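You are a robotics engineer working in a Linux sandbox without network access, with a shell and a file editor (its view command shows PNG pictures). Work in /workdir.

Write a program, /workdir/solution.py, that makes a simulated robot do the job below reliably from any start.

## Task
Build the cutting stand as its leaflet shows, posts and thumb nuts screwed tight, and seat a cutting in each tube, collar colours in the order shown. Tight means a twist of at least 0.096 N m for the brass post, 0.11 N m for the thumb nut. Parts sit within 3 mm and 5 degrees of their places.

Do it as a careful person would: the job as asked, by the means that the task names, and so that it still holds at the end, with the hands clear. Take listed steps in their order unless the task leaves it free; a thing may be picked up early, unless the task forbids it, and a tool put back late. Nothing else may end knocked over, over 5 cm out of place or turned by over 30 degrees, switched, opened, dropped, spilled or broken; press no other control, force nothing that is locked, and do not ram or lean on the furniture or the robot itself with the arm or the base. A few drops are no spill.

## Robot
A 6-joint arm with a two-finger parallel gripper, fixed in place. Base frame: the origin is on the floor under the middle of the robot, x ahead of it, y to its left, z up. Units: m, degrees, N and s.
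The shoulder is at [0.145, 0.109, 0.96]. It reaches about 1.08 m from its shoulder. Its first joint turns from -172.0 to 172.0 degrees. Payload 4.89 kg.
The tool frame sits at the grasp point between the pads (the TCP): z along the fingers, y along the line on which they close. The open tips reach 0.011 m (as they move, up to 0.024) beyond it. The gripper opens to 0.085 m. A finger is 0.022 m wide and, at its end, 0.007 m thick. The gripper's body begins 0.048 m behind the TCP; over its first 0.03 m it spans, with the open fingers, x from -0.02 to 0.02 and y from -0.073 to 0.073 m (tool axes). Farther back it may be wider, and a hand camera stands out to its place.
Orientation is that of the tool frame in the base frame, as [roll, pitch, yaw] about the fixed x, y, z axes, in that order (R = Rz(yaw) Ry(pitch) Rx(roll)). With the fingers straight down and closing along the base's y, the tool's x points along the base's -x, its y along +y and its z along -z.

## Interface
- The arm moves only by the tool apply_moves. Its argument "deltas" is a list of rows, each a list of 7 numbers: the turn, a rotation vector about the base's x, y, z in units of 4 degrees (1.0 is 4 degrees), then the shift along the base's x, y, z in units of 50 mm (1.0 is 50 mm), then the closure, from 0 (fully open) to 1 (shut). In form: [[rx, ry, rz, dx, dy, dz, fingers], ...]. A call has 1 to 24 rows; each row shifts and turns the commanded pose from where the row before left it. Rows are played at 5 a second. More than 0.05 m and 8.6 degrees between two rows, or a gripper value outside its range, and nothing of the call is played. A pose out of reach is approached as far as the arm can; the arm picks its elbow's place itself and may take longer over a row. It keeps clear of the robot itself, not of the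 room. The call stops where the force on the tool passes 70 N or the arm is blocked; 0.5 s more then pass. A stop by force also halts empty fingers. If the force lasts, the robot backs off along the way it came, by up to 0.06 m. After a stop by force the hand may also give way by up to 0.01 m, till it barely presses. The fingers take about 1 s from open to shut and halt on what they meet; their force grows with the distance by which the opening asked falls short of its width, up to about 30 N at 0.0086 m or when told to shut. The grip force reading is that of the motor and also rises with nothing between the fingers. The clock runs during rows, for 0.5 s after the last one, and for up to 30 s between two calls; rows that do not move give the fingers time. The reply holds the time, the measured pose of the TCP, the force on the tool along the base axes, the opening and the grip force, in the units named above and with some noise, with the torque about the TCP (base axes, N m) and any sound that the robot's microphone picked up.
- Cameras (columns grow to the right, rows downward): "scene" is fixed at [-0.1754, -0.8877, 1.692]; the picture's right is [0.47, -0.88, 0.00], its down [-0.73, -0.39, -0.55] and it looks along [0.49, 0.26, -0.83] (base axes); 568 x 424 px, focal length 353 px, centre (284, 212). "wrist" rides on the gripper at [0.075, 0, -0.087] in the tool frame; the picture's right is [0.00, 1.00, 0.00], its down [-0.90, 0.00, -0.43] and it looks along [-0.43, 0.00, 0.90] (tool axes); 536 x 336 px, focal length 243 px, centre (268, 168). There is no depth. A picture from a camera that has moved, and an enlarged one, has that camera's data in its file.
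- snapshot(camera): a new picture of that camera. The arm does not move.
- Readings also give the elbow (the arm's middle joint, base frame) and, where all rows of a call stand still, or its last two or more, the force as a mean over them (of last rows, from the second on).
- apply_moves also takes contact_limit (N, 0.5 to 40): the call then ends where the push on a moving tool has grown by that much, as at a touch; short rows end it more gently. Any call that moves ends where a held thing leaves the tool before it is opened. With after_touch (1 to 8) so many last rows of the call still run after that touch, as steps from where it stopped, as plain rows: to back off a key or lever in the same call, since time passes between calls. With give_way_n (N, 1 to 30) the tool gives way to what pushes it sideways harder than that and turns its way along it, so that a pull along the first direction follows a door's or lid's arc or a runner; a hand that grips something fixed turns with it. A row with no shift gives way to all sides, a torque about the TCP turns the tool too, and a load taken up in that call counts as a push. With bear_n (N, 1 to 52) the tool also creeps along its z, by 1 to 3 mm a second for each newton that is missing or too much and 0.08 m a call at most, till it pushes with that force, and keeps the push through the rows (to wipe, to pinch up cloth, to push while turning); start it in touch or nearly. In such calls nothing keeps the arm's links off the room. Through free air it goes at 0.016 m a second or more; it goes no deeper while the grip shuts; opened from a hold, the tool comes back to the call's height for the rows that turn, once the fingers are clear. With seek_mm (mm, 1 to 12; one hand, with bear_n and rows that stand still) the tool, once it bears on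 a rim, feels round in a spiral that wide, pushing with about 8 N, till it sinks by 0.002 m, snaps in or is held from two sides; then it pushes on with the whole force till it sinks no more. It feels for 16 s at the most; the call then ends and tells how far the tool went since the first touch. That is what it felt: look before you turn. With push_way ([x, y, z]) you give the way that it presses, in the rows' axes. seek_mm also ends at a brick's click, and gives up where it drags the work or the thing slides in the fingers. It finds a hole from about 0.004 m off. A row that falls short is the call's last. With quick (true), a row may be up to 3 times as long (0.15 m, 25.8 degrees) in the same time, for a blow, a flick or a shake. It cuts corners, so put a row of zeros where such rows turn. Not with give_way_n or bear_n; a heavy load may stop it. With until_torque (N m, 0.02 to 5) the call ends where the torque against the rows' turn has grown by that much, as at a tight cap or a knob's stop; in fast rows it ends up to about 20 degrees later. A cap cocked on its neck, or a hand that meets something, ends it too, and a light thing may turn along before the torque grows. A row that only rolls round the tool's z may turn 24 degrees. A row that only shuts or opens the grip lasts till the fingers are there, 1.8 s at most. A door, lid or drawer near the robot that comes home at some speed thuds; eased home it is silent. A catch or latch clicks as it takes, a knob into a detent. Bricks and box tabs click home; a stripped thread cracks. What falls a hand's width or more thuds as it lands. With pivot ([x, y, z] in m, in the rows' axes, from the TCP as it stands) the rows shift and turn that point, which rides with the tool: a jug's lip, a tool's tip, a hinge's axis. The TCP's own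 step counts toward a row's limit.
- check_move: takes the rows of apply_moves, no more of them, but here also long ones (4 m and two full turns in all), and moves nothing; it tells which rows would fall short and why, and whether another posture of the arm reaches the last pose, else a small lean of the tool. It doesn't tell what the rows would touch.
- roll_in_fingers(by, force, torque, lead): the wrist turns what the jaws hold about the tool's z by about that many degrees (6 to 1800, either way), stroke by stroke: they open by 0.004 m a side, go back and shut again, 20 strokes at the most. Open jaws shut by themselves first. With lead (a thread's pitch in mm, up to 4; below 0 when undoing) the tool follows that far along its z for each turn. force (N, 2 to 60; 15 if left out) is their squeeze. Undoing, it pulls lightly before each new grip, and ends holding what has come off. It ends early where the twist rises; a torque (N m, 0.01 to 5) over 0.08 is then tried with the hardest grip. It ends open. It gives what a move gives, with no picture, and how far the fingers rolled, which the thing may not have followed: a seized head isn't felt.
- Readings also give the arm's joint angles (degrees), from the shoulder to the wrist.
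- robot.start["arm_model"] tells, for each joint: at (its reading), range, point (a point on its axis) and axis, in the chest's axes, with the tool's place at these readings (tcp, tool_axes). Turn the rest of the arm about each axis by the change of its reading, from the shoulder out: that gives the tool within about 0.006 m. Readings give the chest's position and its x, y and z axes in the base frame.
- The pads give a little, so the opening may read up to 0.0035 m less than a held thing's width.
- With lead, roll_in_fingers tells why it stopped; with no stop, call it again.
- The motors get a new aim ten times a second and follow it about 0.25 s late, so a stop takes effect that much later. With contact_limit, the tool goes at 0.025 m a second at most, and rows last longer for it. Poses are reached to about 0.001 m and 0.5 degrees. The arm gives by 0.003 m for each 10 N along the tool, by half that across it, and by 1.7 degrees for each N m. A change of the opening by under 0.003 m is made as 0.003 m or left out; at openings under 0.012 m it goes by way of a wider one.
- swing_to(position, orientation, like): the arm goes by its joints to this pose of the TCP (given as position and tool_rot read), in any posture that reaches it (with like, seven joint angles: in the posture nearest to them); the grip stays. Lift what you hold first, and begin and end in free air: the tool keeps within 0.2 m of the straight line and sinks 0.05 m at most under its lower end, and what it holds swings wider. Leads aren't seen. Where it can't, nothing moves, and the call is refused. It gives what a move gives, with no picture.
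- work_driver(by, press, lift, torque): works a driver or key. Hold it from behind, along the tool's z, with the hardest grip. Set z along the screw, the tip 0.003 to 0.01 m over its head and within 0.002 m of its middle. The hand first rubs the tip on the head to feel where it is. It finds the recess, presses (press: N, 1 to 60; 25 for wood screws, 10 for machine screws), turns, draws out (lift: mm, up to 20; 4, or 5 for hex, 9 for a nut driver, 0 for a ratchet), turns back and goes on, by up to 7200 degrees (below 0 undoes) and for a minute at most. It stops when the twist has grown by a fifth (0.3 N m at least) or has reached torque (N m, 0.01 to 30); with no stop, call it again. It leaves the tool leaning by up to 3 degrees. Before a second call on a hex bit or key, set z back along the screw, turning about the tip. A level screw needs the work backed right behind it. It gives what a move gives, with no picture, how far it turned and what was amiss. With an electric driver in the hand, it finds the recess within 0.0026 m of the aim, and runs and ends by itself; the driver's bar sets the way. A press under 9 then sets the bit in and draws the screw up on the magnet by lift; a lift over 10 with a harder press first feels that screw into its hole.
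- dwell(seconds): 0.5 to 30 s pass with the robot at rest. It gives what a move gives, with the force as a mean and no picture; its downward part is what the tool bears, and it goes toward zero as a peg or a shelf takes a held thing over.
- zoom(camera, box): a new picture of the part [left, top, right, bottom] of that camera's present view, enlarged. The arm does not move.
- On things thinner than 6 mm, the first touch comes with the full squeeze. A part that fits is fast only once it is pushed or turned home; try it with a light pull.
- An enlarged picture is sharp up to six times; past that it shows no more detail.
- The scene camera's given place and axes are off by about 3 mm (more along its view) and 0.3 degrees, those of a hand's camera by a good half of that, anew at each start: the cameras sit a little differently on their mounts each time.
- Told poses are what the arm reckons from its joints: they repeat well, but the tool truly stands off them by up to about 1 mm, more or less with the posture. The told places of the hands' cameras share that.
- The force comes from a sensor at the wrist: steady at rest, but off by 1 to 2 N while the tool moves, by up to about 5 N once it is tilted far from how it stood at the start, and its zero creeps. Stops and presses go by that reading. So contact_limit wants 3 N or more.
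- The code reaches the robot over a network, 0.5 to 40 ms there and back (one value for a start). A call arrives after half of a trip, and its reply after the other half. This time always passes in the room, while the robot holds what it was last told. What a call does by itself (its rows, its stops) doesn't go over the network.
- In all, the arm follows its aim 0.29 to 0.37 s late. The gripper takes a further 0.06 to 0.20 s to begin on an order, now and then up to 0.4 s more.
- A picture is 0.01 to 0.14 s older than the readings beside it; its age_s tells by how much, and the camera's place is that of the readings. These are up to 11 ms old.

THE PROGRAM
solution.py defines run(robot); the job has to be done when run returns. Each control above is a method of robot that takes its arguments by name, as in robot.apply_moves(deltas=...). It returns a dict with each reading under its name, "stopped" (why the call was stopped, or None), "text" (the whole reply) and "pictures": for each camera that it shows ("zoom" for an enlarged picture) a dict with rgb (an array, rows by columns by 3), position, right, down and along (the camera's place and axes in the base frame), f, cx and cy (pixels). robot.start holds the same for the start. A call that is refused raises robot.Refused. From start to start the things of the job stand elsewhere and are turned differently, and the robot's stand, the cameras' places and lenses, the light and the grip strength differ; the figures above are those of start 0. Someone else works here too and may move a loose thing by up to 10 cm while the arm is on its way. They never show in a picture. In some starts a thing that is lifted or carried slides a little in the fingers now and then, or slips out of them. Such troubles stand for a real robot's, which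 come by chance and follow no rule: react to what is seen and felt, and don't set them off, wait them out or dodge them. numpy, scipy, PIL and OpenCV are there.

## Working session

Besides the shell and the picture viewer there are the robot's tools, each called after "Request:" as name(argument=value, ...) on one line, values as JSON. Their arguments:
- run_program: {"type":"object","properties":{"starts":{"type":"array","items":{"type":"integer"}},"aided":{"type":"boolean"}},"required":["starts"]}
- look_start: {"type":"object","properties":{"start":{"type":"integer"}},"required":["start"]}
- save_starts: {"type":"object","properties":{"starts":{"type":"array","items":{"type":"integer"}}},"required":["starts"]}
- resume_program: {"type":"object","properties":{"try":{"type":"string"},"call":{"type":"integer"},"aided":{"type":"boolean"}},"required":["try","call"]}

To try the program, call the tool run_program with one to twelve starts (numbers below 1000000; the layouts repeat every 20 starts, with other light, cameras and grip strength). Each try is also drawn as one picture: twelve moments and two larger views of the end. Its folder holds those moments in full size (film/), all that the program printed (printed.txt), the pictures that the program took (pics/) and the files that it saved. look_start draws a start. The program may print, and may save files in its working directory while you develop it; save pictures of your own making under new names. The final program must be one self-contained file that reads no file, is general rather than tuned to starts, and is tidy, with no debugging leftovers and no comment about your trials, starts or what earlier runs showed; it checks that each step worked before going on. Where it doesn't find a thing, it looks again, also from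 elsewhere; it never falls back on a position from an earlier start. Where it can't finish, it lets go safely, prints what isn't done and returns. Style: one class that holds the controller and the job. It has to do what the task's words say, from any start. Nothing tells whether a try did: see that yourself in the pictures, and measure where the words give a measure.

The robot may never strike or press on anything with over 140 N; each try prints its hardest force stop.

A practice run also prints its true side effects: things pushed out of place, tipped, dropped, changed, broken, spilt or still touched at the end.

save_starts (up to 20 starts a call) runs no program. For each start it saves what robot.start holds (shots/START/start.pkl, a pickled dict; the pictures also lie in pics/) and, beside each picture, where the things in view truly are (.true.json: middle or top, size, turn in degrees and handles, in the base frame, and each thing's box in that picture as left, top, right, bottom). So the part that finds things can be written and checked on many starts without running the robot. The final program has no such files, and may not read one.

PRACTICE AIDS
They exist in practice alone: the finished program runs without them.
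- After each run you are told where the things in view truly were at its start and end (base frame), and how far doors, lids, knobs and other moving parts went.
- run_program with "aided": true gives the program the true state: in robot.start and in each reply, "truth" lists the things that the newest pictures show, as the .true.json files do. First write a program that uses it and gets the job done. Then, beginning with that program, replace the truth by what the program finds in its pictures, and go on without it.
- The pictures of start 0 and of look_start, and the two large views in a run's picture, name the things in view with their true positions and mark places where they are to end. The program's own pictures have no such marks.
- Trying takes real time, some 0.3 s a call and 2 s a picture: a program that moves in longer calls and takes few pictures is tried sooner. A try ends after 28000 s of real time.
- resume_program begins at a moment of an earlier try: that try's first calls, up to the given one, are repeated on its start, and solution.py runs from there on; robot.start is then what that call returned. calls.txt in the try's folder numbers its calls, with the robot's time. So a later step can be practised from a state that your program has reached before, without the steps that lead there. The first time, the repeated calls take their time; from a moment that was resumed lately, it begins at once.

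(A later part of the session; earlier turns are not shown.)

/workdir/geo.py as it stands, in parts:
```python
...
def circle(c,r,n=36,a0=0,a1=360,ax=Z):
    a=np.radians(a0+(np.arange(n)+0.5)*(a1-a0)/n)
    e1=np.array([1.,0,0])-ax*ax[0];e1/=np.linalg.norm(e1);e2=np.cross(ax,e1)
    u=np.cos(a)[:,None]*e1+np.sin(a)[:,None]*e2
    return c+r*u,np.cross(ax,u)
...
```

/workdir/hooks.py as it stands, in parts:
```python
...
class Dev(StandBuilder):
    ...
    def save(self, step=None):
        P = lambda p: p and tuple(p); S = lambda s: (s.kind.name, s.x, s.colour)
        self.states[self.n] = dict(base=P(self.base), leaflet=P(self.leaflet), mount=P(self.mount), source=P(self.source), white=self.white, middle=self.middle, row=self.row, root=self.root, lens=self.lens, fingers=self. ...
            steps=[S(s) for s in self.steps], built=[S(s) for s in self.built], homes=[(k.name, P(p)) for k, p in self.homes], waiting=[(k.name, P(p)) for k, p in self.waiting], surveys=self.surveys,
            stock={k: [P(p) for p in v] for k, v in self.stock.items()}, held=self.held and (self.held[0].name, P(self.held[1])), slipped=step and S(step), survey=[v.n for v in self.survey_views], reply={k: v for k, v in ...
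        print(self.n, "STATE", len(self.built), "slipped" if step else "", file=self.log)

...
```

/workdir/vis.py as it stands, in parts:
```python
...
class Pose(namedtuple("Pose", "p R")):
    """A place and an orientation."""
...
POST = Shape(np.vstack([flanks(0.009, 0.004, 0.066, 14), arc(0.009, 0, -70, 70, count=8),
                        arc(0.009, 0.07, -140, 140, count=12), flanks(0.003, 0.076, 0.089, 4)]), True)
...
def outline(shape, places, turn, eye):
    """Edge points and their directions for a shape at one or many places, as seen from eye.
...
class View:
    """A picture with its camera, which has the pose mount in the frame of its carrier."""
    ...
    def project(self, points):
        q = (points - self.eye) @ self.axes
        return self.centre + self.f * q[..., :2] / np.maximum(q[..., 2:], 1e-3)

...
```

```bash
cd /workdir && sed -n 520,1036p job.py
```

```text
                    line = np.linalg.svd(inline - inline.mean(0))[2][0]
                    self.row = bearing(line * np.sign(line @ way))
                    return
            self.survey()
        raise Unfinished("the row of cuttings was not found")

    def take_stock(self):
        """Note where all the parts wait."""
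        self.find_row()
        for (kind, colour), count in Counter((step.kind, step.colour) for step in self.steps).items():
            self.homes += [(kind, pose.turned(self.row * (kind is not RAILS))) for pose in self.candidates(kind, colour)[:count]]
        self.waiting = list(self.homes)

    def grasps(self, step, pose):
        """The poses in which the hand can take the part and also put it in its place, the plainest first."""
        kind, azimuth = step.kind, self.azimuth(pose.p)
        if kind is RAILS:
            ways = [(pose.yaw + flip, sign * lean, x) for lean in range(0, 36, 5)
                    for x in (0, -0.025, 0.025, -0.05, 0.05) for flip, sign in product((180, 0), (1, -1))]
        elif kind is CUTTINGS:
            ways = [(pose.yaw + flip, sign * lean, 0) for lean in range(0, 16, 3)
                    for flip, sign in product((90, -90), (1, -1))]
        else:
            ways = [(azimuth + (0, 60, -60)[self.misses % 3], 0, 0)]
            ways += [(azimuth + flip, lean * sign, 0) for lean in range(0, 31, 4) for flip, sign in ((0, 1), (150, -1))]
        for heading, lean, x in ways:
            turn = tool(heading, lean)
            tips = pose.at(x, 0, kind.tips + 0.011 * abs(turn[2, 0]))
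            hand = Pose(tips - 0.024 * turn[:, 2], turn)
            if (self.feasible(hand) and self.feasible(hand.raised(max(kind.lift, kind.high - kind.tips + 0.012)))
                    and self.placings(step, hand.inverse().times(pose))):
                yield hand

    def refine(self, views, kind, pose):
        """The pose close to this one that suits all the views best, and its rating in the last of them."""
        if kind is RAILS:
            pose = fit(views, RAIL, pose, (0.003, 0.003, 0, 0, 0, 0.02))
        else:
            pose = Pose(next((found.p for _, found in find_upright(views, kind.shape, pose.p, 0.008, 1, 0.001)), pose.p),
                        pose.R)
        return rating(views[-1:], kind.shape, pose), pose

    def close_up(self, kind, pose):
        return self.picture(pose.at(0, 0, kind.high / 2), 0.17 if kind is RAILS else 0.052)

    def take(self, step, guess):
        """Look closely at the part, close the fingers on it and lift it; tells whether they hold it."""
        kind, azimuth = step.kind, self.azimuth(guess.p)
        self.fingers = closure(kind.width + (0.012 if kind is CUTTINGS else 0.02))
        if kind is CUTTINGS:
            guess = Pose(guess.p, spin("z", self.base.yaw if self.on_stand(guess.p) else self.row))
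        headings = guess.yaw + np.array([0, 180, 90, -90]) if kind is CUTTINGS else (azimuth + 50, azimuth)
        views = self.look(guess.p + kind.high / 2 * UP, headings, 0.22, 22, 0.17 if kind is RAILS else 0.06)
        found = self.search(views, kind, guess.p, 0.2 if kind is RAILS else 0.026, step.colour) if views else []
        self.note("close", kind, *(found[0] if found else ()))
        if not found:
            return False
        seen = found[0][1] if kind is RAILS else Pose(found[0][1].p, guess.R)
        hand, drop = next(self.grasps(step, seen), None), kind.high - kind.tips + 0.01
        if hand is None or not self.travel(hand.raised(drop), 2):
            return False
        score, pose = self.refine(views + [self.close_up(kind, seen)], kind, seen)
        self.note("over", kind, score, pose)
        if score < 0.4:
            return False
        if not self.seize(kind, pose, pose.times(seen.inverse().times(hand)), drop):
            return False
        self.shift(kind.lift * UP, rest=2)
        self.check_hold()
        return True

    def seize(self, kind, pose, hand, drop):
        """Come down by drop to this pose of the hand and close on the part; tells whether the fingers hold it."""
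        self.settle(hand.raised(drop))
        if self.feel(hand.p[2]):
            hand = self.hand.raised(0.001) if self.hand.p[2] < hand.p[2] + 0.004 + 0.005 * (kind is RAILS) else None
        if hand is not None:
            self.settle(hand)
            inside = self.hand.inverse().times(pose)
            width = self.grip(SQUEEZE if kind is CUTTINGS else 0)
            self.note("grip", kind, width, self.reply["finger_force"], self.reply["ft_force"])
            if self.reply["finger_force"] > 3 if kind is CUTTINGS else abs(width - kind.width) < 0.003:
                off_centre = inside.at(0, 0, kind.tips)[1]
                self.held, self.source = (kind, Pose(inside.p - (0, off_centre, 0), inside.R)), pose
                self.waiting = [item for item in self.waiting if np.linalg.norm(item[1].p - pose.p) > 0.02]
                return True
            self.grip(kind.width + 0.012)
        self.note("missed", kind, self.hand.p, self.reply["ft_force"], self.reply["torque"])
        self.misses += 1
        self.shift(drop * UP)
        return False

    def shows_leaves(self, view, pose):
        stem = np.array([pose.at(0, 0, z) + y * self.hand.R[:, 1] for y in (-0.003, 0, 0.003)
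                         for z in np.linspace(0.03, 0.05, 12)])
        tints = np.vstack([tint(colours([view], stem), self.white), np.ones((1, 3))]).astype(np.float32)
        hue, strength, _ = cv2.cvtColor(tints[None], cv2.COLOR_RGB2HSV)[0].T
        return np.mean((strength > 0.3) & (np.abs(hue - 32) > 26)) > 0.33

    def check_hold(self):
        """Make sure that the part is still in the fingers, and follow it if it has slid or tilted in them."""
        kind, inside = self.held
        pose = self.hand.times(inside)
        loose = kind is CUTTINGS and self.reply["finger_force"] < 2.5
        view = self.picture(pose.at(0, 0, kind.high / 2), 0.17 if kind is RAILS else max(kind.high / 2, 0.028) * (1 + loose))
        if self.reply["grip_width"] < 0.003 or loose and not self.shows_leaves(view, pose):
            self.note("lost", kind, self.reply["grip_width"])
            self.held = None
            raise Slipped
        shape = SQUEEZED_COLLAR if kind is CUTTINGS and not loose else kind.shape
        axis, across = pose.R[:, 2], self.hand.R[:, 1]
        pads = Pose(pose.at(0, 0, kind.tips + 0.006), np.c_[np.cross(across, axis), across, axis])
        shape = Shape(shape.edges - (0, 0, kind.tips + 0.006, 0, 0, 0), shape.round)
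        slides, guesses = np.arange(-0.003, 0.04 if loose else kind.slide, 0.0007), []
        for tilt in range(-12, 13, 3) if kind is RAILS else (0,):
            turn = pads.R @ spin("y", tilt)
            places = pads.p - slides[:, None] * turn[:, 2]
            guesses.append(Pose(places[likeness([view], shape, places, turn, 0.0005).argmax()], turn))
        same = rating([view], shape, fit([view], shape, pads, (0.0005, 0.0005, 0.0005, 0, 0, 0), (0.0015, 0.0007)))
        score, moved = ranked([view], shape, [fit([view], shape, guess, (0.0003, 0.0005, 0.002, 0, 0.03 * (kind is RAILS), 0))
                                              for _, guess in ranked([view], shape, guesses)[:3]])[0]
        change = pads.inverse().times(moved)
        adopt = score > max(same + 0.12, 0.5) and (abs(change.p[2]) > 0.002 or abs(change.R[0, 2]) > 0.025)
        self.note("held", kind, same, score, change.p * 1000, float(np.degrees(change.R[0, 2])), "ADOPT" if adopt else "-", pose)
        if adopt:
            pose = moved.times(pads.inverse().times(pose))
            self.held = kind, self.hand.inverse().times(pose)

    def fetch(self, step):
        for attempt in range(4):
            stock = self.candidates(step.kind, step.colour)
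            while stock:
                if self.take(step, stock.pop(0)):
                    return
            if attempt and self.rescue(step, self.survey_views, self.middle, 0.55):
                return
            self.survey()
        raise Unfinished(f"the {title(step)} could not be picked up")

    def let_go(self, kind):
        self.held = None
        self.grip(kind.width + (0.008 if kind is CUTTINGS else 0.014))
        self.shift(-(kind.high - kind.tips + 0.015) * self.hand.R[:, 2], rest=2)

    # Getting a fallen part back

    def look_round(self, point, distance, half):
        headings = self.azimuth(point) + np.array([90, 0, -90, 180, 45, -45])
        return self.look(point, headings, distance, 20, half, 4)

    def sightings(self, step, views, centre, radius):
        """Where the views may show the step's part, at any height and tilt, with ratings, the best first."""
        kind = step.kind
        if kind is RAILS:
            guesses = [pose for z in (0.012, 0.03, 0.05, 0.075, 0.104)
                       for _, pose in find_slabs(views, RAIL, np.r_[centre[:2], TABLE + z], radius + 0.15, 1)]
            return ranked(views, RAIL, [fit(views, RAIL, guess, (0.005, 0.005, 0.01, 0.05, 0.1, 0.03),
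                                            (0.012, 0.008, 0.005, 0.003, 0.0015, 0.0008)) for guess in guesses])
        places = coloured_places(views, self.white, TINTS[step.colour or ("glass" if kind is TUBES else "brass")], centre, radius)
        known = [(pose, (other.width / 2, other.width / 2, other.high)) for other, pose in self.parts() if other is not RAILS]
        places = places[distances(places, known) > 0.003][:1000 + int(12000 * radius)]
        standing = Shape(kind.shape.edges - (0, 0, kind.middle, 0, 0, 0), True)
        found = find_tumbled(views, standing, kind.fallen, places, (0, 20, 45, 73, 90, 107, 135, 179), 2 + int(20 * radius))
        found = [(score, Pose(pose.at(0, 0, -kind.middle), pose.R)) for score, pose in found]
        return [(score, pose) for score, pose in found if self.has_colour(views, kind, pose, step.colour)]

    def right_way_round(self, kind, pose, views):
        """The pose of a nut or a lying tube, turned end for end if its foot is seen at the other end."""
        ends = [pose, pose.flipped(kind.middle)]
        if kind is NUTS:
            marks = [rating(views, NECK, end) + 0.15 * end.R[2, 2] for end in ends]
        elif kind is TUBES and pose.tilt > 45:
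            way = bearing(pose.R[:, 2])
            views = [view for flip in (0, 180)
                     for view in self.look(pose.at(0, 0, kind.middle), way + flip + np.array([0, 30, -30]), 0.22, 42, 0.065)]
            disc = np.vstack([arc(radius, 0.001)[:, :3] for radius in (0.002, 0.005, 0.008)])
            seen = [np.vstack([colours(views, end.p + disc @ end.R.T), np.ones((1, 3))]) for end in ends]
            marks = [np.median(colour[:, 1] / colour[:, 0]) for colour in seen]
        else:
            return pose
        self.note("ends", kind, marks)
        return ends[np.argmax(marks)]

    def examine(self, step, guess):
        """The pose of the step's part from close looks near the guess, or None if it is not there."""
        kind = step.kind
        centre = guess.at(0, 0, kind.middle)
        self.fingers = 0.0
        views = self.look_round(centre, 0.22, 0.19 if kind is RAILS else 0.03 + 0.45 * (kind.high - kind.low))
        found = self.sightings(step, views, centre, 0.04) if len(views) > 1 else []
        self.note("examined", kind, *(found[0] if found else ()))
        return self.right_way_round(kind, found[0][1], views) if found and found[0][0] > 0.4 else None

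    def holds(self, kind, pose, spots, leans):
        """The poses in which the hand can close on the fallen part at these spots of its length, each with
        the part's pose turned about its length so that its y is level."""
        upended = pose.tilt > 160
        for lean, spot, heading, flip in product(leans, spots, range(0, 360, 30) if upended else [bearing(pose.R[:, 2])], (0, 180)):
            part = Pose(pose.p, spin("z", heading) @ spin("y", 180 if upended else pose.tilt))
            turn, point = tool(heading, lean) @ spin("z", flip), pose.at(0, 0, spot)
            hand = Pose(point - turn @ (0.011 * np.clip(-2 * turn[2, 0], -1, 1), 0, 0.024), turn)
            floor = min(part.at(kind.width / 2, 0, kind.middle * end)[2] for end in (0, 2)) if kind is not NUTS else \
                min(part.at(0.013, 0, 0.016)[2], part.at(0.013, 0, 0.007)[2], part.at(0.007, 0, 0)[2])
            lowest = min(hand.at(x, 0, 0.024)[2] for x in (-0.011, 0.011))
            hand = hand.raised(max(point[2] - 0.01, max(floor, TABLE) + 0.0015) - lowest)
            if self.feasible(hand) and self.feasible(hand.raised(0.08)) and self.clearance(hand, kind.width + 0.012) > 0:
                yield hand, part

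    def final_holds(self, step, pose):
        """The holds on the fallen part with which it can be set upright in its place."""
        if step.kind is RAILS:
            part = Pose(pose.p, spin("ZY", [pose.yaw, -np.degrees(np.arcsin(pose.R[2, 0]))]))
            return ((hand, part) for hand in self.grasps(step, part) if self.clearance(hand.raised(0.008), 0.056) > 0)
        leans = sorted((0, -15, -30, -38, -45, -52), key=lambda lean: max(-lean, abs(pose.tilt + lean)))
        return ((hand, part) for hand, part in self.holds(step.kind, pose, [step.kind.tips + 0.01], leans)
                if self.placings(step, hand.inverse().times(part)))

    def beds(self, step):
        """Poses on the bare table, amid the job's things, from which the lying part can be set upright."""
        kind = step.kind
        corners = [pose.p for _, pose in self.homes] + [self.base.at(x, 0, 0) for x in STUDS] + [self.leaflet.p]
        region = Delaunay(np.array(corners)[:, :2])
        outskirts = np.array(list(product([0], (-0.022, 0, 0.022), np.arange(kind.low - 0.015, kind.high + 0.02, 0.012))))
        spots = floor_grid(np.r_[self.base.p[:2], TABLE + kind.width / 2], 0.24, 0.02).reshape(-1, 3)
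        for spot in sorted(spots[region.find_simplex(spots[:, :2]) >= 0], key=lambda spot: np.linalg.norm(spot - self.base.p)):
            for heading in range(0, 360, 20):
                turn = spin("z", heading) @ spin("y", 90)
                pose = Pose(spot - kind.middle * turn[:, 2], turn)
                ground = pose.p + outskirts @ turn.T - kind.width / 2 * UP
                if (not any(map(self.on_stand, ground)) and self.free_table(ground[::2])
                        and next(self.final_holds(step, pose), None)):
                    yield pose
                    break

    def pick_up(self, kind, hand, part):
        """Take the fallen part with this hold and lift it clear; tells whether the fingers hold it."""
        self.fingers = closure(kind.width + 0.012)
        if not (self.travel(hand.raised(0.15)) and not self.feel(hand.p[2] + 0.04) and self.seize(kind, part, hand, 0.04)):
            return False
        if self.feel(hand.p[2] + 0.1, 8):
            self.feel(hand.p[2])
            self.let_go(kind)
            return False
        self.check_hold()
        return True

    def move_to_bed(self, step, pose, skip):
        """Lay the fallen part down where it can be set upright from; returns where it now lies, or None."""
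        kind = step.kind
        spots = [kind.middle] + [kind.middle * share for share in (1.6, 0.4) if kind in (POSTS, TUBES)]
        holds = list(self.holds(kind, pose, spots, (0, -15, 15, -30, 30, -45, 45)))
        holds = holds[skip % max(len(holds), 1):] + holds
        for bed in islice(self.beds(step), 12 if holds else 0):
            for hand, part in holds:
                laying = bed.times(part.inverse().times(hand))
                if laying.tilt > 130 and self.feasible(laying) and self.clearance(laying.raised(0.008), kind.width + 0.014) > 0:
                    self.note("bed", kind, bed.p, bearing(bed.R[:, 2]), 180 - hand.tilt, 180 - laying.tilt)
                    if not self.pick_up(kind, hand, part):
                        return None
                    laying = bed.times(self.held[1].inverse())
                    self.travel(laying.raised(0.15))
                    self.feel(laying.p[2] + 0.01)
                    self.feel(laying.p[2] - 0.005, 3, 0.0015)
                    self.let_go(kind)
                    return bed
        return None

    def retrieve(self, step, pose):
        """Take the fallen part near this pose so that it can go into its place; tells whether it is held."""
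        kind, failed = step.kind, 0
        for _ in range(6):
            pose = self.examine(step, pose)
            if pose is None:
                break
            holds = list(islice(self.final_holds(step, pose), 3))
            if kind is not RAILS and pose.tilt < 14:
                self.take(step, Pose(pose.p, np.eye(3)))
            elif holds and (failed < 2 or kind is RAILS):
                self.note("final hold", kind, 180 - holds[failed % len(holds)][0].tilt)
                self.pick_up(kind, *holds[failed % len(holds)])
            elif kind is not RAILS and (bed := self.move_to_bed(step, pose, failed)):
                pose, failed = bed, -1
            if self.held:
                return True
            failed += 1
        return False

    def rescue(self, step, views, centre, radius):
        """Look for the step's part, however it lies, and take it; tells whether it is held."""
        found = self.sightings(step, views, centre, radius)
        self.note("sighted", [(round(score, 2), pose.p.round(3), round(pose.tilt)) for score, pose in found])
        return any(self.retrieve(step, pose) for score, pose in found[:4] if score > 0.28)

    # Putting a part in its place

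    def placings(self, step, inside, slack=0.0):
        """The poses of the hand that have a part held like this in its seat, the best first."""
        kind, own = step.kind, bearing(inside.R.T[:, 1]) - 90
        yaws = {RAILS: (0, 180), TUBES: (0, 180, 90, -90), CUTTINGS: (90, -90)}.get(kind, (90, -90, 0, 180))
        steep = inside.tilt < 143 and kind is not RAILS
        if steep:
            yaws = [side + aside for aside in (0, 15, -15, 30, -30, 45, -45) for side in (90, -90)] * (inside.tilt > 124)
        hands = [self.seat(step).turned(yaw - own).times(inside.inverse()) for yaw in yaws]
        hands = [hand for hand in hands if all(self.feasible(hand.raised(z), slack) for z in (0, kind.entry + 0.022))]
        if steep:
            return [hand for hand in hands if self.clearance(hand) > -slack]
        return sorted(hands[:2], key=lambda hand: abs(self.posture(hand).roll + 70 * bool(kind.thread)))

    def over_seat(self, step):
        for hand in self.placings(step, self.held[1], 0.005):
            return hand
        raise Unfinished(f"the place of the {title(step)} is out of reach")

    def start_thread(self):
        """Turn the held post or nut while pressing it on; tells whether it then withstands a light pull."""
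        start = self.hand
        turns = [start.swung(start.times(self.held[1]).p, -8 * k) for k in range(1, 21)]
        turns = list(takewhile(lambda hand: self.feasible(hand) and (hand.tilt > 143 or self.clearance(hand) > 0), turns))
        self.play([start] * 3 + turns, bear_n=5, give_way_n=1, push_way=[0, 0, -1])
        height = self.hand.p[2]
        self.feel(height + 0.006, 6, 0.001)
        self.note("started", self.hand.p[2] - height, self.reply["ft_force"], self.reply["joint angles"][-1])
        if self.hand.p[2] < height + 0.002:
            return True
        self.play([hand.raised(0.004) for hand in turns[::-1] + [start]])
        return False

    def insert(self, step):
        """Bring the held part over its place and lower it in; tells whether it went in and bears there."""
        kind = step.kind
        self.check_stand()
        self.check_hold()
        if not self.travel(self.over_seat(step).raised(kind.entry + 0.022), 2):
            return False
        self.check_hold()
        hand = self.over_seat(step)
        down = hand.p[2] + kind.thread
        self.settle(hand.raised(kind.entry + 0.008))
        for attempt in range(4):
            if attempt < 2:
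                touched = (self.hand.p[2] > down + 0.016 and self.feel(down + 0.012, 5 + 4 * attempt)
                           or self.feel(down - 0.009, 4 + 4 * attempt, 0.002))
            else:
                self.play([], 3, bear_n=8, seek_mm=2 * attempt, push_way=[0, 0, -1])
            self.note("lowered", kind, attempt, self.hand.p - hand.p, self.reply["ft_force"], bool(touched))
            height = self.hand.p[2] - down
            if kind is CUTTINGS and self.reply["finger_force"] < 2.5 and height < 0.02:
                return True
            if not touched or height < (-0.0028 if kind.thread else -0.007):
                break
            if height < (0.0055 if attempt else 0.0018) and (not kind.thread or self.start_thread()):
                return True
        self.shift((hand.p[2] + kind.entry + 0.02 - self.hand.p[2]) * UP)
        self.measure_stand()
        return False

    def is_tight(self):
        """Twist the gripped post or nut a little further; tells whether it resists as it must."""
        twists = []
        for _ in range(14):
            self.play([Pose(self.hand.p, spin("z", -0.6) @ self.hand.R)], 2)
            twists.append(self.reply["torque"][2])
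            if twists[-1] > TIGHT:
                break
        self.note("twist", twists)
        return twists[-1] > TIGHT

    def screw(self, step):
        """Turn the post or nut that sits on its thread down till it is tight."""
        kind, seat = step.kind, self.seat(step)
        hand = Pose(seat.raised(kind.tips + 0.024 + kind.thread).p, tool(bearing(self.hand.R[:, 1]) - 90))
        gripped, self.held = self.held, None
        if not gripped or self.hand.R[2, 2] > -0.9995 or abs(self.hand.p[2] - hand.p[2]) > 0.0025:
            if gripped:
                self.let_go(kind)
            self.fingers = closure(kind.width + 0.014)
            over = hand.raised(kind.high - kind.tips + 0.008)
            if np.linalg.norm(over.p - self.hand.p) > 0.06:
                self.travel(over)
            self.settle(over)
            self.feel(hand.p[2])
        for _ in range(7):
            stopped = self.call("roll_in_fingers", by=1440, force=15, torque=0.2, lead=1.0)
            self.note("rolled", kind, self.reply["fingers rolled"], bool(stopped), self.hand.p - seat.p)
            if stopped and abs(self.grip(0) - kind.width) > 0.003:
                raise Slipped
            if stopped and self.is_tight():
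                return
        raise Unfinished(f"the {title(step)} does not come tight")

    def offset(self, step, views):
        """How far from its seat the views show the step's part, or None if they do not show it there."""
        kind, seat = step.kind, self.seat(step)
        pose = fit(views, kind.shape, seat, (0.002, 0.002, 0, 0, 0, 0.02 * (kind is RAILS)), (0.002, 0.001, 0.0005))
        score = rating(views, kind.shape, pose) * self.has_colour(views, kind, pose, step.colour)
        if kind is not RAILS:
            score, pose = max([(score, pose)] + [(other - 0.06, place) for other, place in
                                                 self.search(views, kind, seat.p, 0.008, step.colour, 0.001)],
                              key=lambda item: item[0])
        self.note("placed", kind, score, pose, (pose.p - seat.p) * 1000)
        return np.linalg.norm(pose.p - seat.p) if score > 0.38 else None

    def inspect(self, step):
        """Look at the step's seat from several sides; the least offset seen, or None for an empty seat."""
        offsets = []
        self.check_stand()
        for heading, slant in product(self.across()[:2], (48, 24)):
            views = self.look(self.seat(step).at(0, 0, step.kind.middle + 0.02 * (step.kind is TUBES)),
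                              heading + np.array([45, -45, 20, -20]), 0.22, slant, 0.17 if step.kind is RAILS else 0.055, 2)
            offset = self.offset(step, views) if views else None
            if offset is not None:
                offsets.append(offset)
                if offset < IN_PLACE:
                    break
        return min(offsets, default=None)

    def finish(self, step):
        """Fasten and release the part that has gone into its seat; tells whether it sits as it should."""
        if step.kind.thread:
            self.screw(step)
        self.let_go(step.kind)
        offset = self.offset(step, [self.close_up(step.kind, self.seat(step))])
        if offset is None or offset > IN_PLACE:
            offset = self.inspect(step)
        if offset is not None and offset < IN_PLACE:
            return True
        if step.kind.thread:
            raise Unfinished(f"the {title(step)} is tight but not seen in its place")
        if offset is not None:
            self.take(step, self.seat(step))
        return False

    def recover(self, step):
        """After a slip: go on with the part if it is still held, else look where it may have come down.

        Tells whether it has dropped into its seat.
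        """
        if self.held:
            self.play([], 3)
            self.check_hold()
            return False
        self.fingers = closure(step.kind.width + 0.02)
        point = np.r_[self.hand.p[:2], TABLE + 0.03]
        over_seat, over_source = (np.linalg.norm((point - pose.p)[:2]) < 0.04 for pose in (self.seat(step), self.source))
        if over_seat and self.inspect(step) is not None:
            return True
        if not (over_source and self.source.tilt < 1 and self.take(step, self.source)
                or self.rescue(step, self.look_round(point, 0.36, 0.21), point, 0.25)):
            self.survey()
        return False

    def mount_part(self, step):
        slipped = False
        for _ in range(14):
            try:
                seated = slipped and self.recover(step)
                slipped = False
                if not seated and not self.held:
                    self.fetch(step)
                if (seated or self.insert(step)) and self.finish(step):
                    self.built.append(step)
                    return
            except Slipped:
                self.note("SLIPPED", step.kind, self.hand.p)
                slipped = True
        raise Unfinished(f"the {title(step)} does not go into its place")

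    # The job

    def build(self):
        self.play([self.eased(self.hand)])
        self.find_base()
        self.find_front()
        order = self.read_order()
        for kind, places in ((POSTS, STUDS), (RAILS, (0.0,)), (NUTS, STUDS), (TUBES, WELLS)):
            self.steps += [Step(kind, x, None) for x in places]
        cuttings = [Step(CUTTINGS, x, colour) for x, colour in zip(WELLS, order)]
        self.steps += cuttings
        self.take_stock()
        self.bring_base_within_reach()
        for step in self.steps:
            self.mount_part(step)
        view = self.check_stand()
        for step in cuttings:
            offset = self.offset(step, [view])
            if offset is None or offset > IN_PLACE:
                offset = self.inspect(step)
            if offset is None or offset > IN_PLACE:
                self.built.remove(step)
                self.stock[CUTTINGS.name, step.colour] = [self.seat(step)]
                self.mount_part(step)

    def withdraw(self):
        """Put a held part back where it came from, and take the hand clear."""
        try:
            if self.held:
                kind, inside = self.held
                self.travel(self.source.times(inside.inverse()).raised(kind.lift + 0.01))
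                self.feel(self.hand.p[2] - kind.lift - 0.02)
                self.let_go(kind)
        except (Slipped, Unfinished):
            self.held = None
        self.grip(self.reply["grip_width"] + 0.012)
        self.play([self.eased(Pose(np.r_[self.hand.p[:2], z], self.hand.R)) for z in (CLEAR + 0.03, CLEAR + 0.1)
                   if z > self.hand.p[2]])

    def work(self):
        try:
            self.build()
            print("The stand is built and the five cuttings are seated.")
        except (Unfinished, Slipped, self.robot.Refused) as trouble:
            left = [title(step) for step in self.steps if step not in self.built]
            print(f"Not finished: {trouble}. Not done: {', '.join(left) if self.steps else 'everything'}.")
        self.withdraw()

    def note(self, *items):
        pass
```

```bash
cd /workdir && cat hooks.py x2.py lg.sh dv.py; ls runs
```

```text
import sys, pickle, traceback, time
np.set_printoptions(precision=4, suppress=True, linewidth=200)
NAMES = {"post": ("post", 0.0455), "thumb nut": ("nut", 0.008), "rail": ("rail", -0.006), "tube": ("glass", 0.0525), "cutting": ("cutting", -0.007)}


class Dev(StandBuilder):
    def __init__(self, robot):
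        self.n = 0; self.truth = []; self.log = open("log.txt", "w", buffering=1); self.views = []; self.states = {}
        super().__init__(robot)

    def call(self, control, **a):
        self.n += 1
        robot, me = self.robot, self
        class Spy:
            def __getattr__(s, name):
                def f(**a):
                    r = getattr(robot, name)(**a)
                    if r.get("pictures"): me.truth = r.get("truth") or []
                    odd = {k: str(r[k])[:70] for k in ("stopped", "heard", "the tool went since the first touch") if r.get(k)}
                    if "contact_limit" in a and "left" not in odd.get("stopped", "") or name == "roll_in_fingers": odd.pop("stopped", None)
                    if odd or "reach" in r["text"]: print("   !", me.n, name, odd, "REACH" if "reach" in r["text"] else "", r.get("position"), r.get("ft_force"), r.get("grip_width"), file=me.log)
                    return r
                return f
        self.robot = Spy()
        try:
            return super().call(control, **a)
        finally:
            self.robot = robot

    def picture(self, point, half):
        v = super().picture(point, half); v.n = self.n
        self.views.append(dict(n=self.n, pic=self.reply["pictures"]["zoom"], hand=tuple(self.hand), w=self.reply["grip_width"], truth=self.truth, mount=tuple(self.mount),
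                               held=self.held and (self.held[0].name, tuple(self.held[1])), base=self.base and tuple(self.base), white=self.white, built=[(s.kind.name, s.x, s.colour) for s in self.built]))
        return v

    def mount_part(self, step):
        self.save()
        super().mount_part(step)

    def recover(self, step):
        self.save(step)
        return super().recover(step)

    def save(self, step=None):
        P = lambda p: p and tuple(p); S = lambda s: (s.kind.name, s.x, s.colour)
        self.states[self.n] = dict(base=P(self.base), leaflet=P(self.leaflet), mount=P(self.mount), source=P(self.source), white=self.white, middle=self.middle, row=self.row, root=self.root, lens=self.lens, fingers=self.fingers,
            steps=[S(s) for s in self.steps], built=[S(s) for s in self.built], homes=[(k.name, P(p)) for k, p in self.homes], waiting=[(k.name, P(p)) for k, p in self.waiting], surveys=self.surveys,
            stock={k: [P(p) for p in v] for k, v in self.stock.items()}, held=self.held and (self.held[0].name, P(self.held[1])), slipped=step and S(step), survey=[v.n for v in self.survey_views], reply={k: v for k, v in self.reply.items() if k not in ("pictures", "truth")})
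        print(self.n, "STATE", len(self.built), "slipped" if step else "", file=self.log)

    def note(self, *items):
        out = []; kind = next((i for i in items if isinstance(i, Kind)), None)
        for i in items:
            if isinstance(i, Kind): out.append(i.name)
            elif isinstance(i, Pose):
                out.append(f"{i.p} yaw {i.yaw:.1f} tilt {i.tilt:.1f}" + (f" way {bearing(i.R[:, 2]):.0f}" if i.tilt > 14 else ""))
                name, h = NAMES[kind.name] if kind else ("base", -0.005)
                ts = [t for t in self.truth if name in t["name"]]
                if ts and items[0] not in ("leaflet", "slide"):
                    c = i.at(0, 0, h); t = min(ts, key=lambda t: np.linalg.norm(c - t["centre"]))
                    e = (c - t['centre']) * 1000
                    if items[0] == "held": e = e @ self.hand.R
                    out.append(f"ERR {e.round(1)} tyaw {t['yaw']} ttilt {t['tilt']}")
                    if items[0] == "held": out.append(f"w {self.reply['grip_width']}")
            elif isinstance(i, float): out.append(f"{i:.3f}")
            elif isinstance(i, np.ndarray) and np.abs(i).max() > 0.3 and items[0] in ("held", "placed", "base"): out.append(str(i.round(1)))
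            else: out.append(str(i))
        print(self.n, self.reply["time"], *out, file=self.log)


KINDS = {k.name: k for k in (POSTS, NUTS, RAILS, TUBES, CUTTINGS)}


def restore(cls, robot, folder, n):
    st = pickle.load(open(f"/workdir/runs/{folder}/states.pkl", "rb"))[n]
    E = {e["n"]: e for e in pickle.load(open(f"/workdir/runs/{folder}/views.pkl", "rb"))}
    b = cls.__new__(cls); P = lambda p: p and Pose(*p); S = lambda s: Step(KINDS[s[0]], *s[1:])
    b.n = n; b.truth = []; b.log = open("log.txt", "w", buffering=1) if robot else sys.stdout; b.states = {}; b.robot = robot; b.reply = dict(st["reply"]); b.misses = 0
    for k in ("base", "leaflet", "mount", "source"): setattr(b, k, P(st[k]))
    for k in ("white", "middle", "row", "root", "lens", "fingers", "surveys"): setattr(b, k, st[k])
    b.steps, b.built = [S(s) for s in st["steps"]], [S(s) for s in st["built"]]
    b.homes, b.waiting = ([(KINDS[k], P(p)) for k, p in st[key]] for key in ("homes", "waiting"))
    b.stock = {k: [P(p) for p in v] for k, v in st["stock"].items()}; b.held = st["held"] and (KINDS[st["held"][0]], P(st["held"][1]))
    b.views = [E[k] for k in st["survey"]]; b.survey_views = [View(e["pic"], Pose(*e["hand"]), b.mount, e["w"]) for e in b.views]
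    for v, e in zip(b.survey_views, b.views): v.n = e["n"]
    b.slipped = st["slipped"] and S(st["slipped"])
    return b


def go(b, job=None):
    try:
        (job or b.work)()
        print(b.n, "calls", b.reply["time"], "s", round(time.process_time()), "cpu")
    except Exception as e:
        traceback.print_exc(file=b.log); print("CRASH", repr(e), len(b.built), b.n)
    b.call("snapshot", camera="scene"); print("TRUTH", [(t["name"], t.get("centre"), t.get("yaw"), t.get("tilt")) for t in b.truth], file=b.log)
    pickle.dump(b.views, open("views.pkl", "wb")); pickle.dump(b.states, open("states.pkl", "wb"))


def run(robot):
    go(Dev(robot))


class Clumsy(Dev):
    """Dev only: lets parts go on the way, to exercise the rescue."""
    plan = {}
    def insert(self, step):
        i = self.steps.index(step)
        f = self.plan.pop(i, None)
        if f == "off":
            kind, inside = self.held
            a = self.rng.uniform(0, 6.28)
            self.base = Pose(self.base.p + 0.0021 * np.array([np.cos(a), np.sin(a), 0]), self.base.R)
            self.check_stand, keep = (lambda: None), self.base
            try:
                return super().insert(step)
            finally:
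                del self.check_stand
                if self.base is keep: self.base = Pose(self.base.p - 0.0021 * np.array([np.cos(a), np.sin(a), 0]), self.base.R)
        if f is not None:
            way = (self.seat(step).p - self.hand.p) * [1, 1, 0]
            self.travel(self.eased(Pose(np.r_[(self.hand.p + f * way - 0.05 * unit(way))[:2], self.cruise(self.hand.R)], self.hand.R)))
            held, self.held, shut = self.held, None, self.fingers
            self.fingers = closure(step.kind.width + 0.012)
            self.play([self.eased(Pose(self.hand.p + 0.08 * unit(way), self.hand.R))], 5, stride=0.03); self.fingers = shut; self.play([], 10)
            self.held = held
            self.note("DROPPED", step.kind, f, self.hand.p)
            raise Slipped
        return super().insert(step)


def run(robot):
    b = Clumsy(robot)
    b.rng = rng = np.random.default_rng(int(abs(robot.start["position"][0]) * 1e4) + SEED)
    b.plan = {int(rng.choice(group)): float(rng.uniform(0.3, 0.95)) for group in GROUPS}
    for i in range(10, 15):
        b.plan.setdefault(i, "off")
    go(b)
#!/bin/bash
# usage: lg.sh folder [from-pattern] [max lines] [width]
sed -n "/${2:-DROPPED}/,\$p" runs/$1/log.txt | grep -v -E "TRUTH|stock|rolled|twist" | sed -E 's/array\(//g; s/\]\)/]/g; s/np.float64//g; s/  +/ /g; s/^([0-9]+) [0-9]+\.[0-9] /\1 /' | cut -c1-${4:-200} | head -${3:-40}
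from vis import *
from data import *
from geo import grid as montage
import time
np.set_printoptions(precision=4,suppress=True,linewidth=170)
def mk(item,err=np.zeros(6)):
    tag,pic,tr,d=item
    return View(pic,err,Pose(np.array(d['p']),Rotation.from_euler('xyz',d['r'],degrees=True).as_matrix()),d['w'])
def draw(v,shape=None,poses=(),scale=1,mask=False,col=(0,255,0)):
    im=v.rgb.copy()
    if mask: im[v.clear==0]=im[v.clear==0]//2+np.array([0,0,100],np.uint8)
    im=cv2.resize(im,None,fx=scale,fy=scale,interpolation=cv2.INTER_CUBIC)
    for q in poses:
        s=shape
        if not isinstance(q,Pose): s,q=q
        for u in v.project(outline(s,*q,v.eye)[0]):
            if np.all(np.abs(u)<5000):cv2.circle(im,tuple(int(a) for a in ((u+0.5)*scale-0.5)*16),12,col,-1,cv2.LINE_AA,4)
    return im
def runviews(d):
    out={}
    E=pickle.load(open(f'runs/{d}/views.pkl','rb'))
    for e in E:
        hand=Pose(*e['hand'])
        if 'mount' in e: m=Pose(*E[-1]['mount'])
        else: m=Pose(*E[0]['hand']).inverse().times(camera_pose(E[0]['pic']))
        v=View(e['pic'],hand,m,e['w']);v.truth=e['truth'];v.hand=hand;v.w=e['w'];out[e['n']]=v;v.held=e.get('held')
    if 'mount' not in E[0]:
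        l=next(l for l in open(f'runs/{d}/log.txt') if ' base ' in l)
        import re
        m=re.match(r'(\d+) \S+ base \S+ \[(.*?)\] yaw (\S+)',l)
        vs=[out[n] for n in sorted(out) if n<=int(m[1])][6:]
        pose=fit(vs,BASE,Pose(np.array(m[2].split(),float),spin('z',float(m[3]))),(0.005,0.005,0.005,0,0,0.02),(0.006,0.004,0.002,0.001,0.0006),(0.002,0.002,0.002,0.004,0.004,0.004))
        for v in out.values(): v.remount(vs[0].mount); v.base=pose
    return out
002_start1
003_start16
004_start0
005_start0
006_start16
007_start16
008_start16
009_start16
010_start21
010_start23
010_start25
010_start27
010_start30
010_start35
010_start39
010_start46
011_start20
011_start36
012_start41
012_start42
012_start43
012_start44
012_start45
012_start47
012_start48
012_start59
013_start60
013_start61
013_start62
013_start63
013_start64
013_start65
013_start66
013_start67
013_start68
013_start69
013_start70
013_start79
014_start62
015_start62
016_start62
017_start0
017_start62
018_start66
019_start66
020_start83
020_start85
020_start88
020_start96
021_start85
022_start100
022_start101
022_start102
022_start104
022_start106
022_start107
022_start109
022_start111
022_start114
022_start115
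022_start85
022_start99
023_start83
023_start88
024_start83
024_start88
024_start96
```

```bash
cd /workdir && cat > u1.py <<'EOF'
exec(open('vis.py').read()+open('job.py').read()+open('hooks.py').read())
from geo import grid as montage
def load(folder):
    E = pickle.load(open(f'runs/{folder}/views.pkl','rb')); m = Pose(*E[-1]['mount']); out = {}
    for e in E:
        v = View(e['pic'], Pose(*e['hand']), m, e['w']); v.truth = e['truth']; v.n = e['n']; out[e['n']] = v
    return out
def draw(v,shape=None,poses=(),scale=1,col=(0,255,0)):
    im=cv2.resize(v.rgb.copy(),None,fx=scale,fy=scale,interpolation=cv2.INTER_CUBIC)
    for q in poses:
        s=shape
        if not isinstance(q,Pose): s,q=q
        for u in v.project(outline(s,*q,v.eye)[0]):
            if np.all(np.abs(u)<5000):cv2.circle(im,tuple(int(a) for a in ((u+0.5)*scale-0.5)*16),12,col,-1,cv2.LINE_AA,4)
    return im
EOF
sed -n '/def grid/,/^def /p' geo.py | head -20; for f in 024_start83 024_start88; do ./lg.sh $f DROPPED 16 230; done; python3 - <<'EOF'
import pickle
for f in ('024_start83','024_start88','024_start96'):
    print(f,[e['n'] for e in pickle.load(open(f'/workdir/runs/{f}/views.pkl','rb'))])
EOF
```

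```text
def grid(ims,n,out):
    h=max(i.shape[0] for i in ims);w=max(i.shape[1] for i in ims)
    M=np.zeros((h*((len(ims)+n-1)//n),w*n,3),np.uint8)
    for k,i in enumerate(ims):M[k//n*h:k//n*h+i.shape[0],k%n*w:k%n*w+i.shape[1]]=i
    Image.fromarray(M).save(out)
74 DROPPED post 0.609 [ 0.2542 -0.5749 0.9991]
74 SLIPPED post [ 0.2542 -0.5749 0.9991]
74 STATE 1 slipped
76 lost post 0.000
76 SLIPPED post [ 0.2542 -0.5749 0.9991]
76 STATE 1 slipped
84 sighted [(0.4, [ 0.082, -0.78 , 0.813], 136)]
92 examined post
114 sighted [(0.53, [ 0.251, -1.03 , 0.762], 95), (0.51, [ 0.247, -1.021, 0.768], 106), (0.49, [ 0.243, -1.011, 0.801], 103), (0.44, [ 0.236, -1.002, 0.798], 102), (0.38, [-0.097, -0.766, 0.753], 73), (0.33, [ 0.141, -0.982, 0.777
118 examined post 0.501 [ 0.2998 -1.0861 0.764 ] yaw -45.8 tilt 95.2 way 133 ERR [ -94.4 -310.2 -58.1] tyaw -38.0 ttilt 0
122 examined post 0.482 [ 0.3001 -1.0871 0.7631] yaw -45.7 tilt 95.3 way 134 ERR [ -94.1 -311.3 -59.2] tyaw -38.0 ttilt 0
126 examined post 0.490 [ 0.2997 -1.0867 0.7634] yaw -45.9 tilt 94.8 way 133 ERR [ -94.4 -310.7 -58.4] tyaw -38.0 ttilt 0
130 examined post 0.482 [ 0.3 -1.0874 0.763 ] yaw -45.7 tilt 95.4 way 134 ERR [ -94.2 -311.6 -59.3] tyaw -38.0 ttilt 0
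134 examined post 0.516 [ 0.3 -1.0886 0.7629] yaw -46.9 tilt 95.0 way 131 ERR [ -92.8 -311.4 -59.1] tyaw -38.0 ttilt 0
138 examined post 0.471 [ 0.3003 -1.0869 0.7639] yaw -45.6 tilt 96.1 way 134 ERR [ -94. -311.3 -58.9] tyaw -38.0 ttilt 0
142 examined post 0.489 [ 0.3005 -1.0866 0.7649] yaw -45.3 tilt 97.1 way 134 ERR [ -94. -311.3 -58.7] tyaw -38.0 ttilt 0
75 DROPPED post 0.864 [ 0.2146 -0.7093 0.9985]
75 SLIPPED post [ 0.2146 -0.7093 0.9985]
75 STATE 1 slipped
77 lost post 0.000
77 SLIPPED post [ 0.2146 -0.7093 0.9985]
77 STATE 1 slipped
79 stand 0.947 [ 0.3514 -0.6992 0.772 ] yaw -170.7 tilt 0.0 ERR [-0.6 -0.2 -0. ] tyaw -171.0 ttilt 0
83 placed post 0.000 [ 0.2124 -0.7243 0.772 ] yaw -170.7 tilt 0.0 ERR [12.4 53.7 22.5] tyaw -159.0 ttilt 0 [ 0.4 -2.4 0. ]
87 placed post 0.000 [ 0.2118 -0.7225 0.772 ] yaw -170.7 tilt 0.0 ERR [11.8 55.5 22.5] tyaw -159.0 ttilt 0 [-0.1 -0.6 0. ]
92 placed post 0.000 [ 0.2123 -0.7212 0.772 ] yaw -170.7 tilt 0.0 ERR [12.3 56.8 22.5] tyaw -159.0 ttilt 0 [0.3 0.6 0. ]
100 sighted [(0.73, [ 0.199, -0.778, 0.749], 0), (0.39, [-0.019, -0.779, 0.811], 132), (0.39, [-0.039, -0.807, 0.764], 75)]
108 examined post
116 examined post
124 examined post
148 sighted [(0.58, [ 0.199, -0.779, 0.748], 0), (0.51, [ 0.34 , -1.14 , 0.748], 71), (0.51, [ 0.34 , -1.138, 0.749], 70), (0.5, [ 0.276, -1.047, 0.77 ], 107), (0.48, [ 0.274, -1.051, 0.765], 88), (0.44, [ 0.267, -1.056, 0.753], 8
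156 examined post
024_start83 [3, 5, 7, 9, 11, 14, 16, 18, 20, 22, 24, 26, 28, 30, 32, 34, 41, 43, 44, 46, 61, 63, 65, 71, 76, 78, 80, 82, 84, 86, 88, 90, 92, 94, 96, 98, 100, 102, 104, 106, 108, 110, 112, 114, 116, 118, 120, 122, 124, 126, 128, 130, 132, 134, 136, 138, 140, 142, 144, 146, 148, 150, 152, 154, 156, 158, 160, 162, 164, 166, 168, 170, 172, 174, 176, 178, 180, 182, 184, 186, 188, 190, 192, 194, 196, 198, 200, 202, 204, 206, 208, 210, 212, 214, 216, 218, 220, 222, 224, 226, 228, 230, 232, 234, 236, 238, 240, 242, 244, 246, 248, 250, 252, 254, 256, 258, 260, 262, 264, 266, 268, 270, 272, 274, 276, 278, 280, 282, 284, 286, 288, 290, 292, 294, 296, 298, 300, 302, 304, 306, 308, 310, 312, 314, 316, 318, 320, 322, 324, 326, 328, 330, 332, 334, 336, 338, 340, 342, 344, 346, 348, 350, 352, 354, 356, 358, 360, 362, 364, 366, 368, 370, 372, 374, 376, 378, 380, 382, 384, 386]
024_start88 [3, 5, 7, 9, 11, 13, 15, 17, 19, 21, 23, 25, 27, 30, 32, 34, 36, 38, 44, 46, 47, 49, 61, 63, 65, 72, 77, 79, 81, 83, 85, 87, 89, 92, 94, 96, 98, 100, 102, 104, 106, 108, 110, 112, 114, 116, 118, 120, 122, 124, 126, 128, 130, 132, 134, 136, 138, 140, 142, 144, 146, 148, 150, 152, 154, 156, 158, 160, 162, 164, 166, 168, 170, 172, 174, 176, 178, 180, 182, 184, 186, 188, 190, 192, 194, 196, 198, 200, 202, 204, 206, 208, 210, 212, 214, 216, 218, 220, 222, 224, 226, 228, 230, 232, 234, 236, 238, 240, 242, 244, 246, 248, 250, 252, 254, 256, 258, 260, 262, 264, 266, 268, 270, 272, 274, 276, 278, 280, 282, 284, 286, 288, 290, 292, 294, 296, 298, 300, 302, 304, 306, 308, 310, 312, 314, 316, 318, 320, 322, 324, 326, 328, 330, 332, 334, 336, 338, 340, 342, 344, 346, 348, 350, 352, 354, 356]
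024_start96 [3, 5, 7, 9, 11, 14, 16, 18, 20, 22, 24, 26, 29, 31, 33, 35, 37, 49, 54, 56, 58, 60, 62, 64, 66, 68, 70, 72, 74, 76, 78, 81, 83, 85, 87, 89, 91, 93, 95, 97, 99, 101, 103, 105, 107, 109, 111, 120, 122, 123, 125, 140, 142, 144, 146, 148, 150, 152, 154, 156, 158, 166, 168, 169, 171, 189, 191, 193, 199, 201, 202, 204, 211, 213, 215, 222, 224, 225, 227, 240, 242, 244, 251, 253, 255, 257, 258, 260, 274, 277, 279, 287, 289, 290, 292, 298, 300, 302, 312, 314, 315, 317, 324, 326, 328, 339, 341, 342, 344, 350, 352, 354, 363, 368, 370, 372, 374, 376, 378, 380, 382, 384, 387, 389, 391, 393, 395, 397, 399, 401, 403, 405, 407, 417, 419, 420, 422, 428, 430, 432, 434, 436, 438, 440, 442, 444, 446, 449, 451, 453, 455, 457, 459, 461, 463, 465, 467, 469, 471, 473, 475, 477, 479, 481, 483, 485, 487, 489, 501, 503, 505, 507, 509, 511, 513, 515, 517, 519, 528, 530, 532, 534, 536, 538, 540, 542, 544, 546, 548, 550, 552, 554, 556, 558, 560, 562, 564, 566, 568, 570, 572, 574, 576, 578, 580, 582, 584, 586, 588, 590, 592, 594, 596, 598, 600, 602, 604, 606, 608, 610, 612]
```

```bash
cd /workdir && cat > u2.py <<'EOF'
exec(open('u1.py').read())
A=load('024_start83');B=load('024_start88')
montage([draw(A[n],POST,[Pose(np.array([.224,-.638,.75]),np.eye(3))]) for n in (78,80,82,84)]+[draw(B[n],POST,[Pose(np.array([.2,-.778,.75]),np.eye(3))]) for n in (102,104,106,108)],4,'view/a.png')
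EOF
python3 u2.py; python3 -c "
from PIL import Image
i=Image.open('/workdir/view/a.png');print(i.size);i.resize((1600,int(1600*i.size[1]/i.size[0]))).save('/workdir/view/a.png')"
```

```text
(2144, 672)
```

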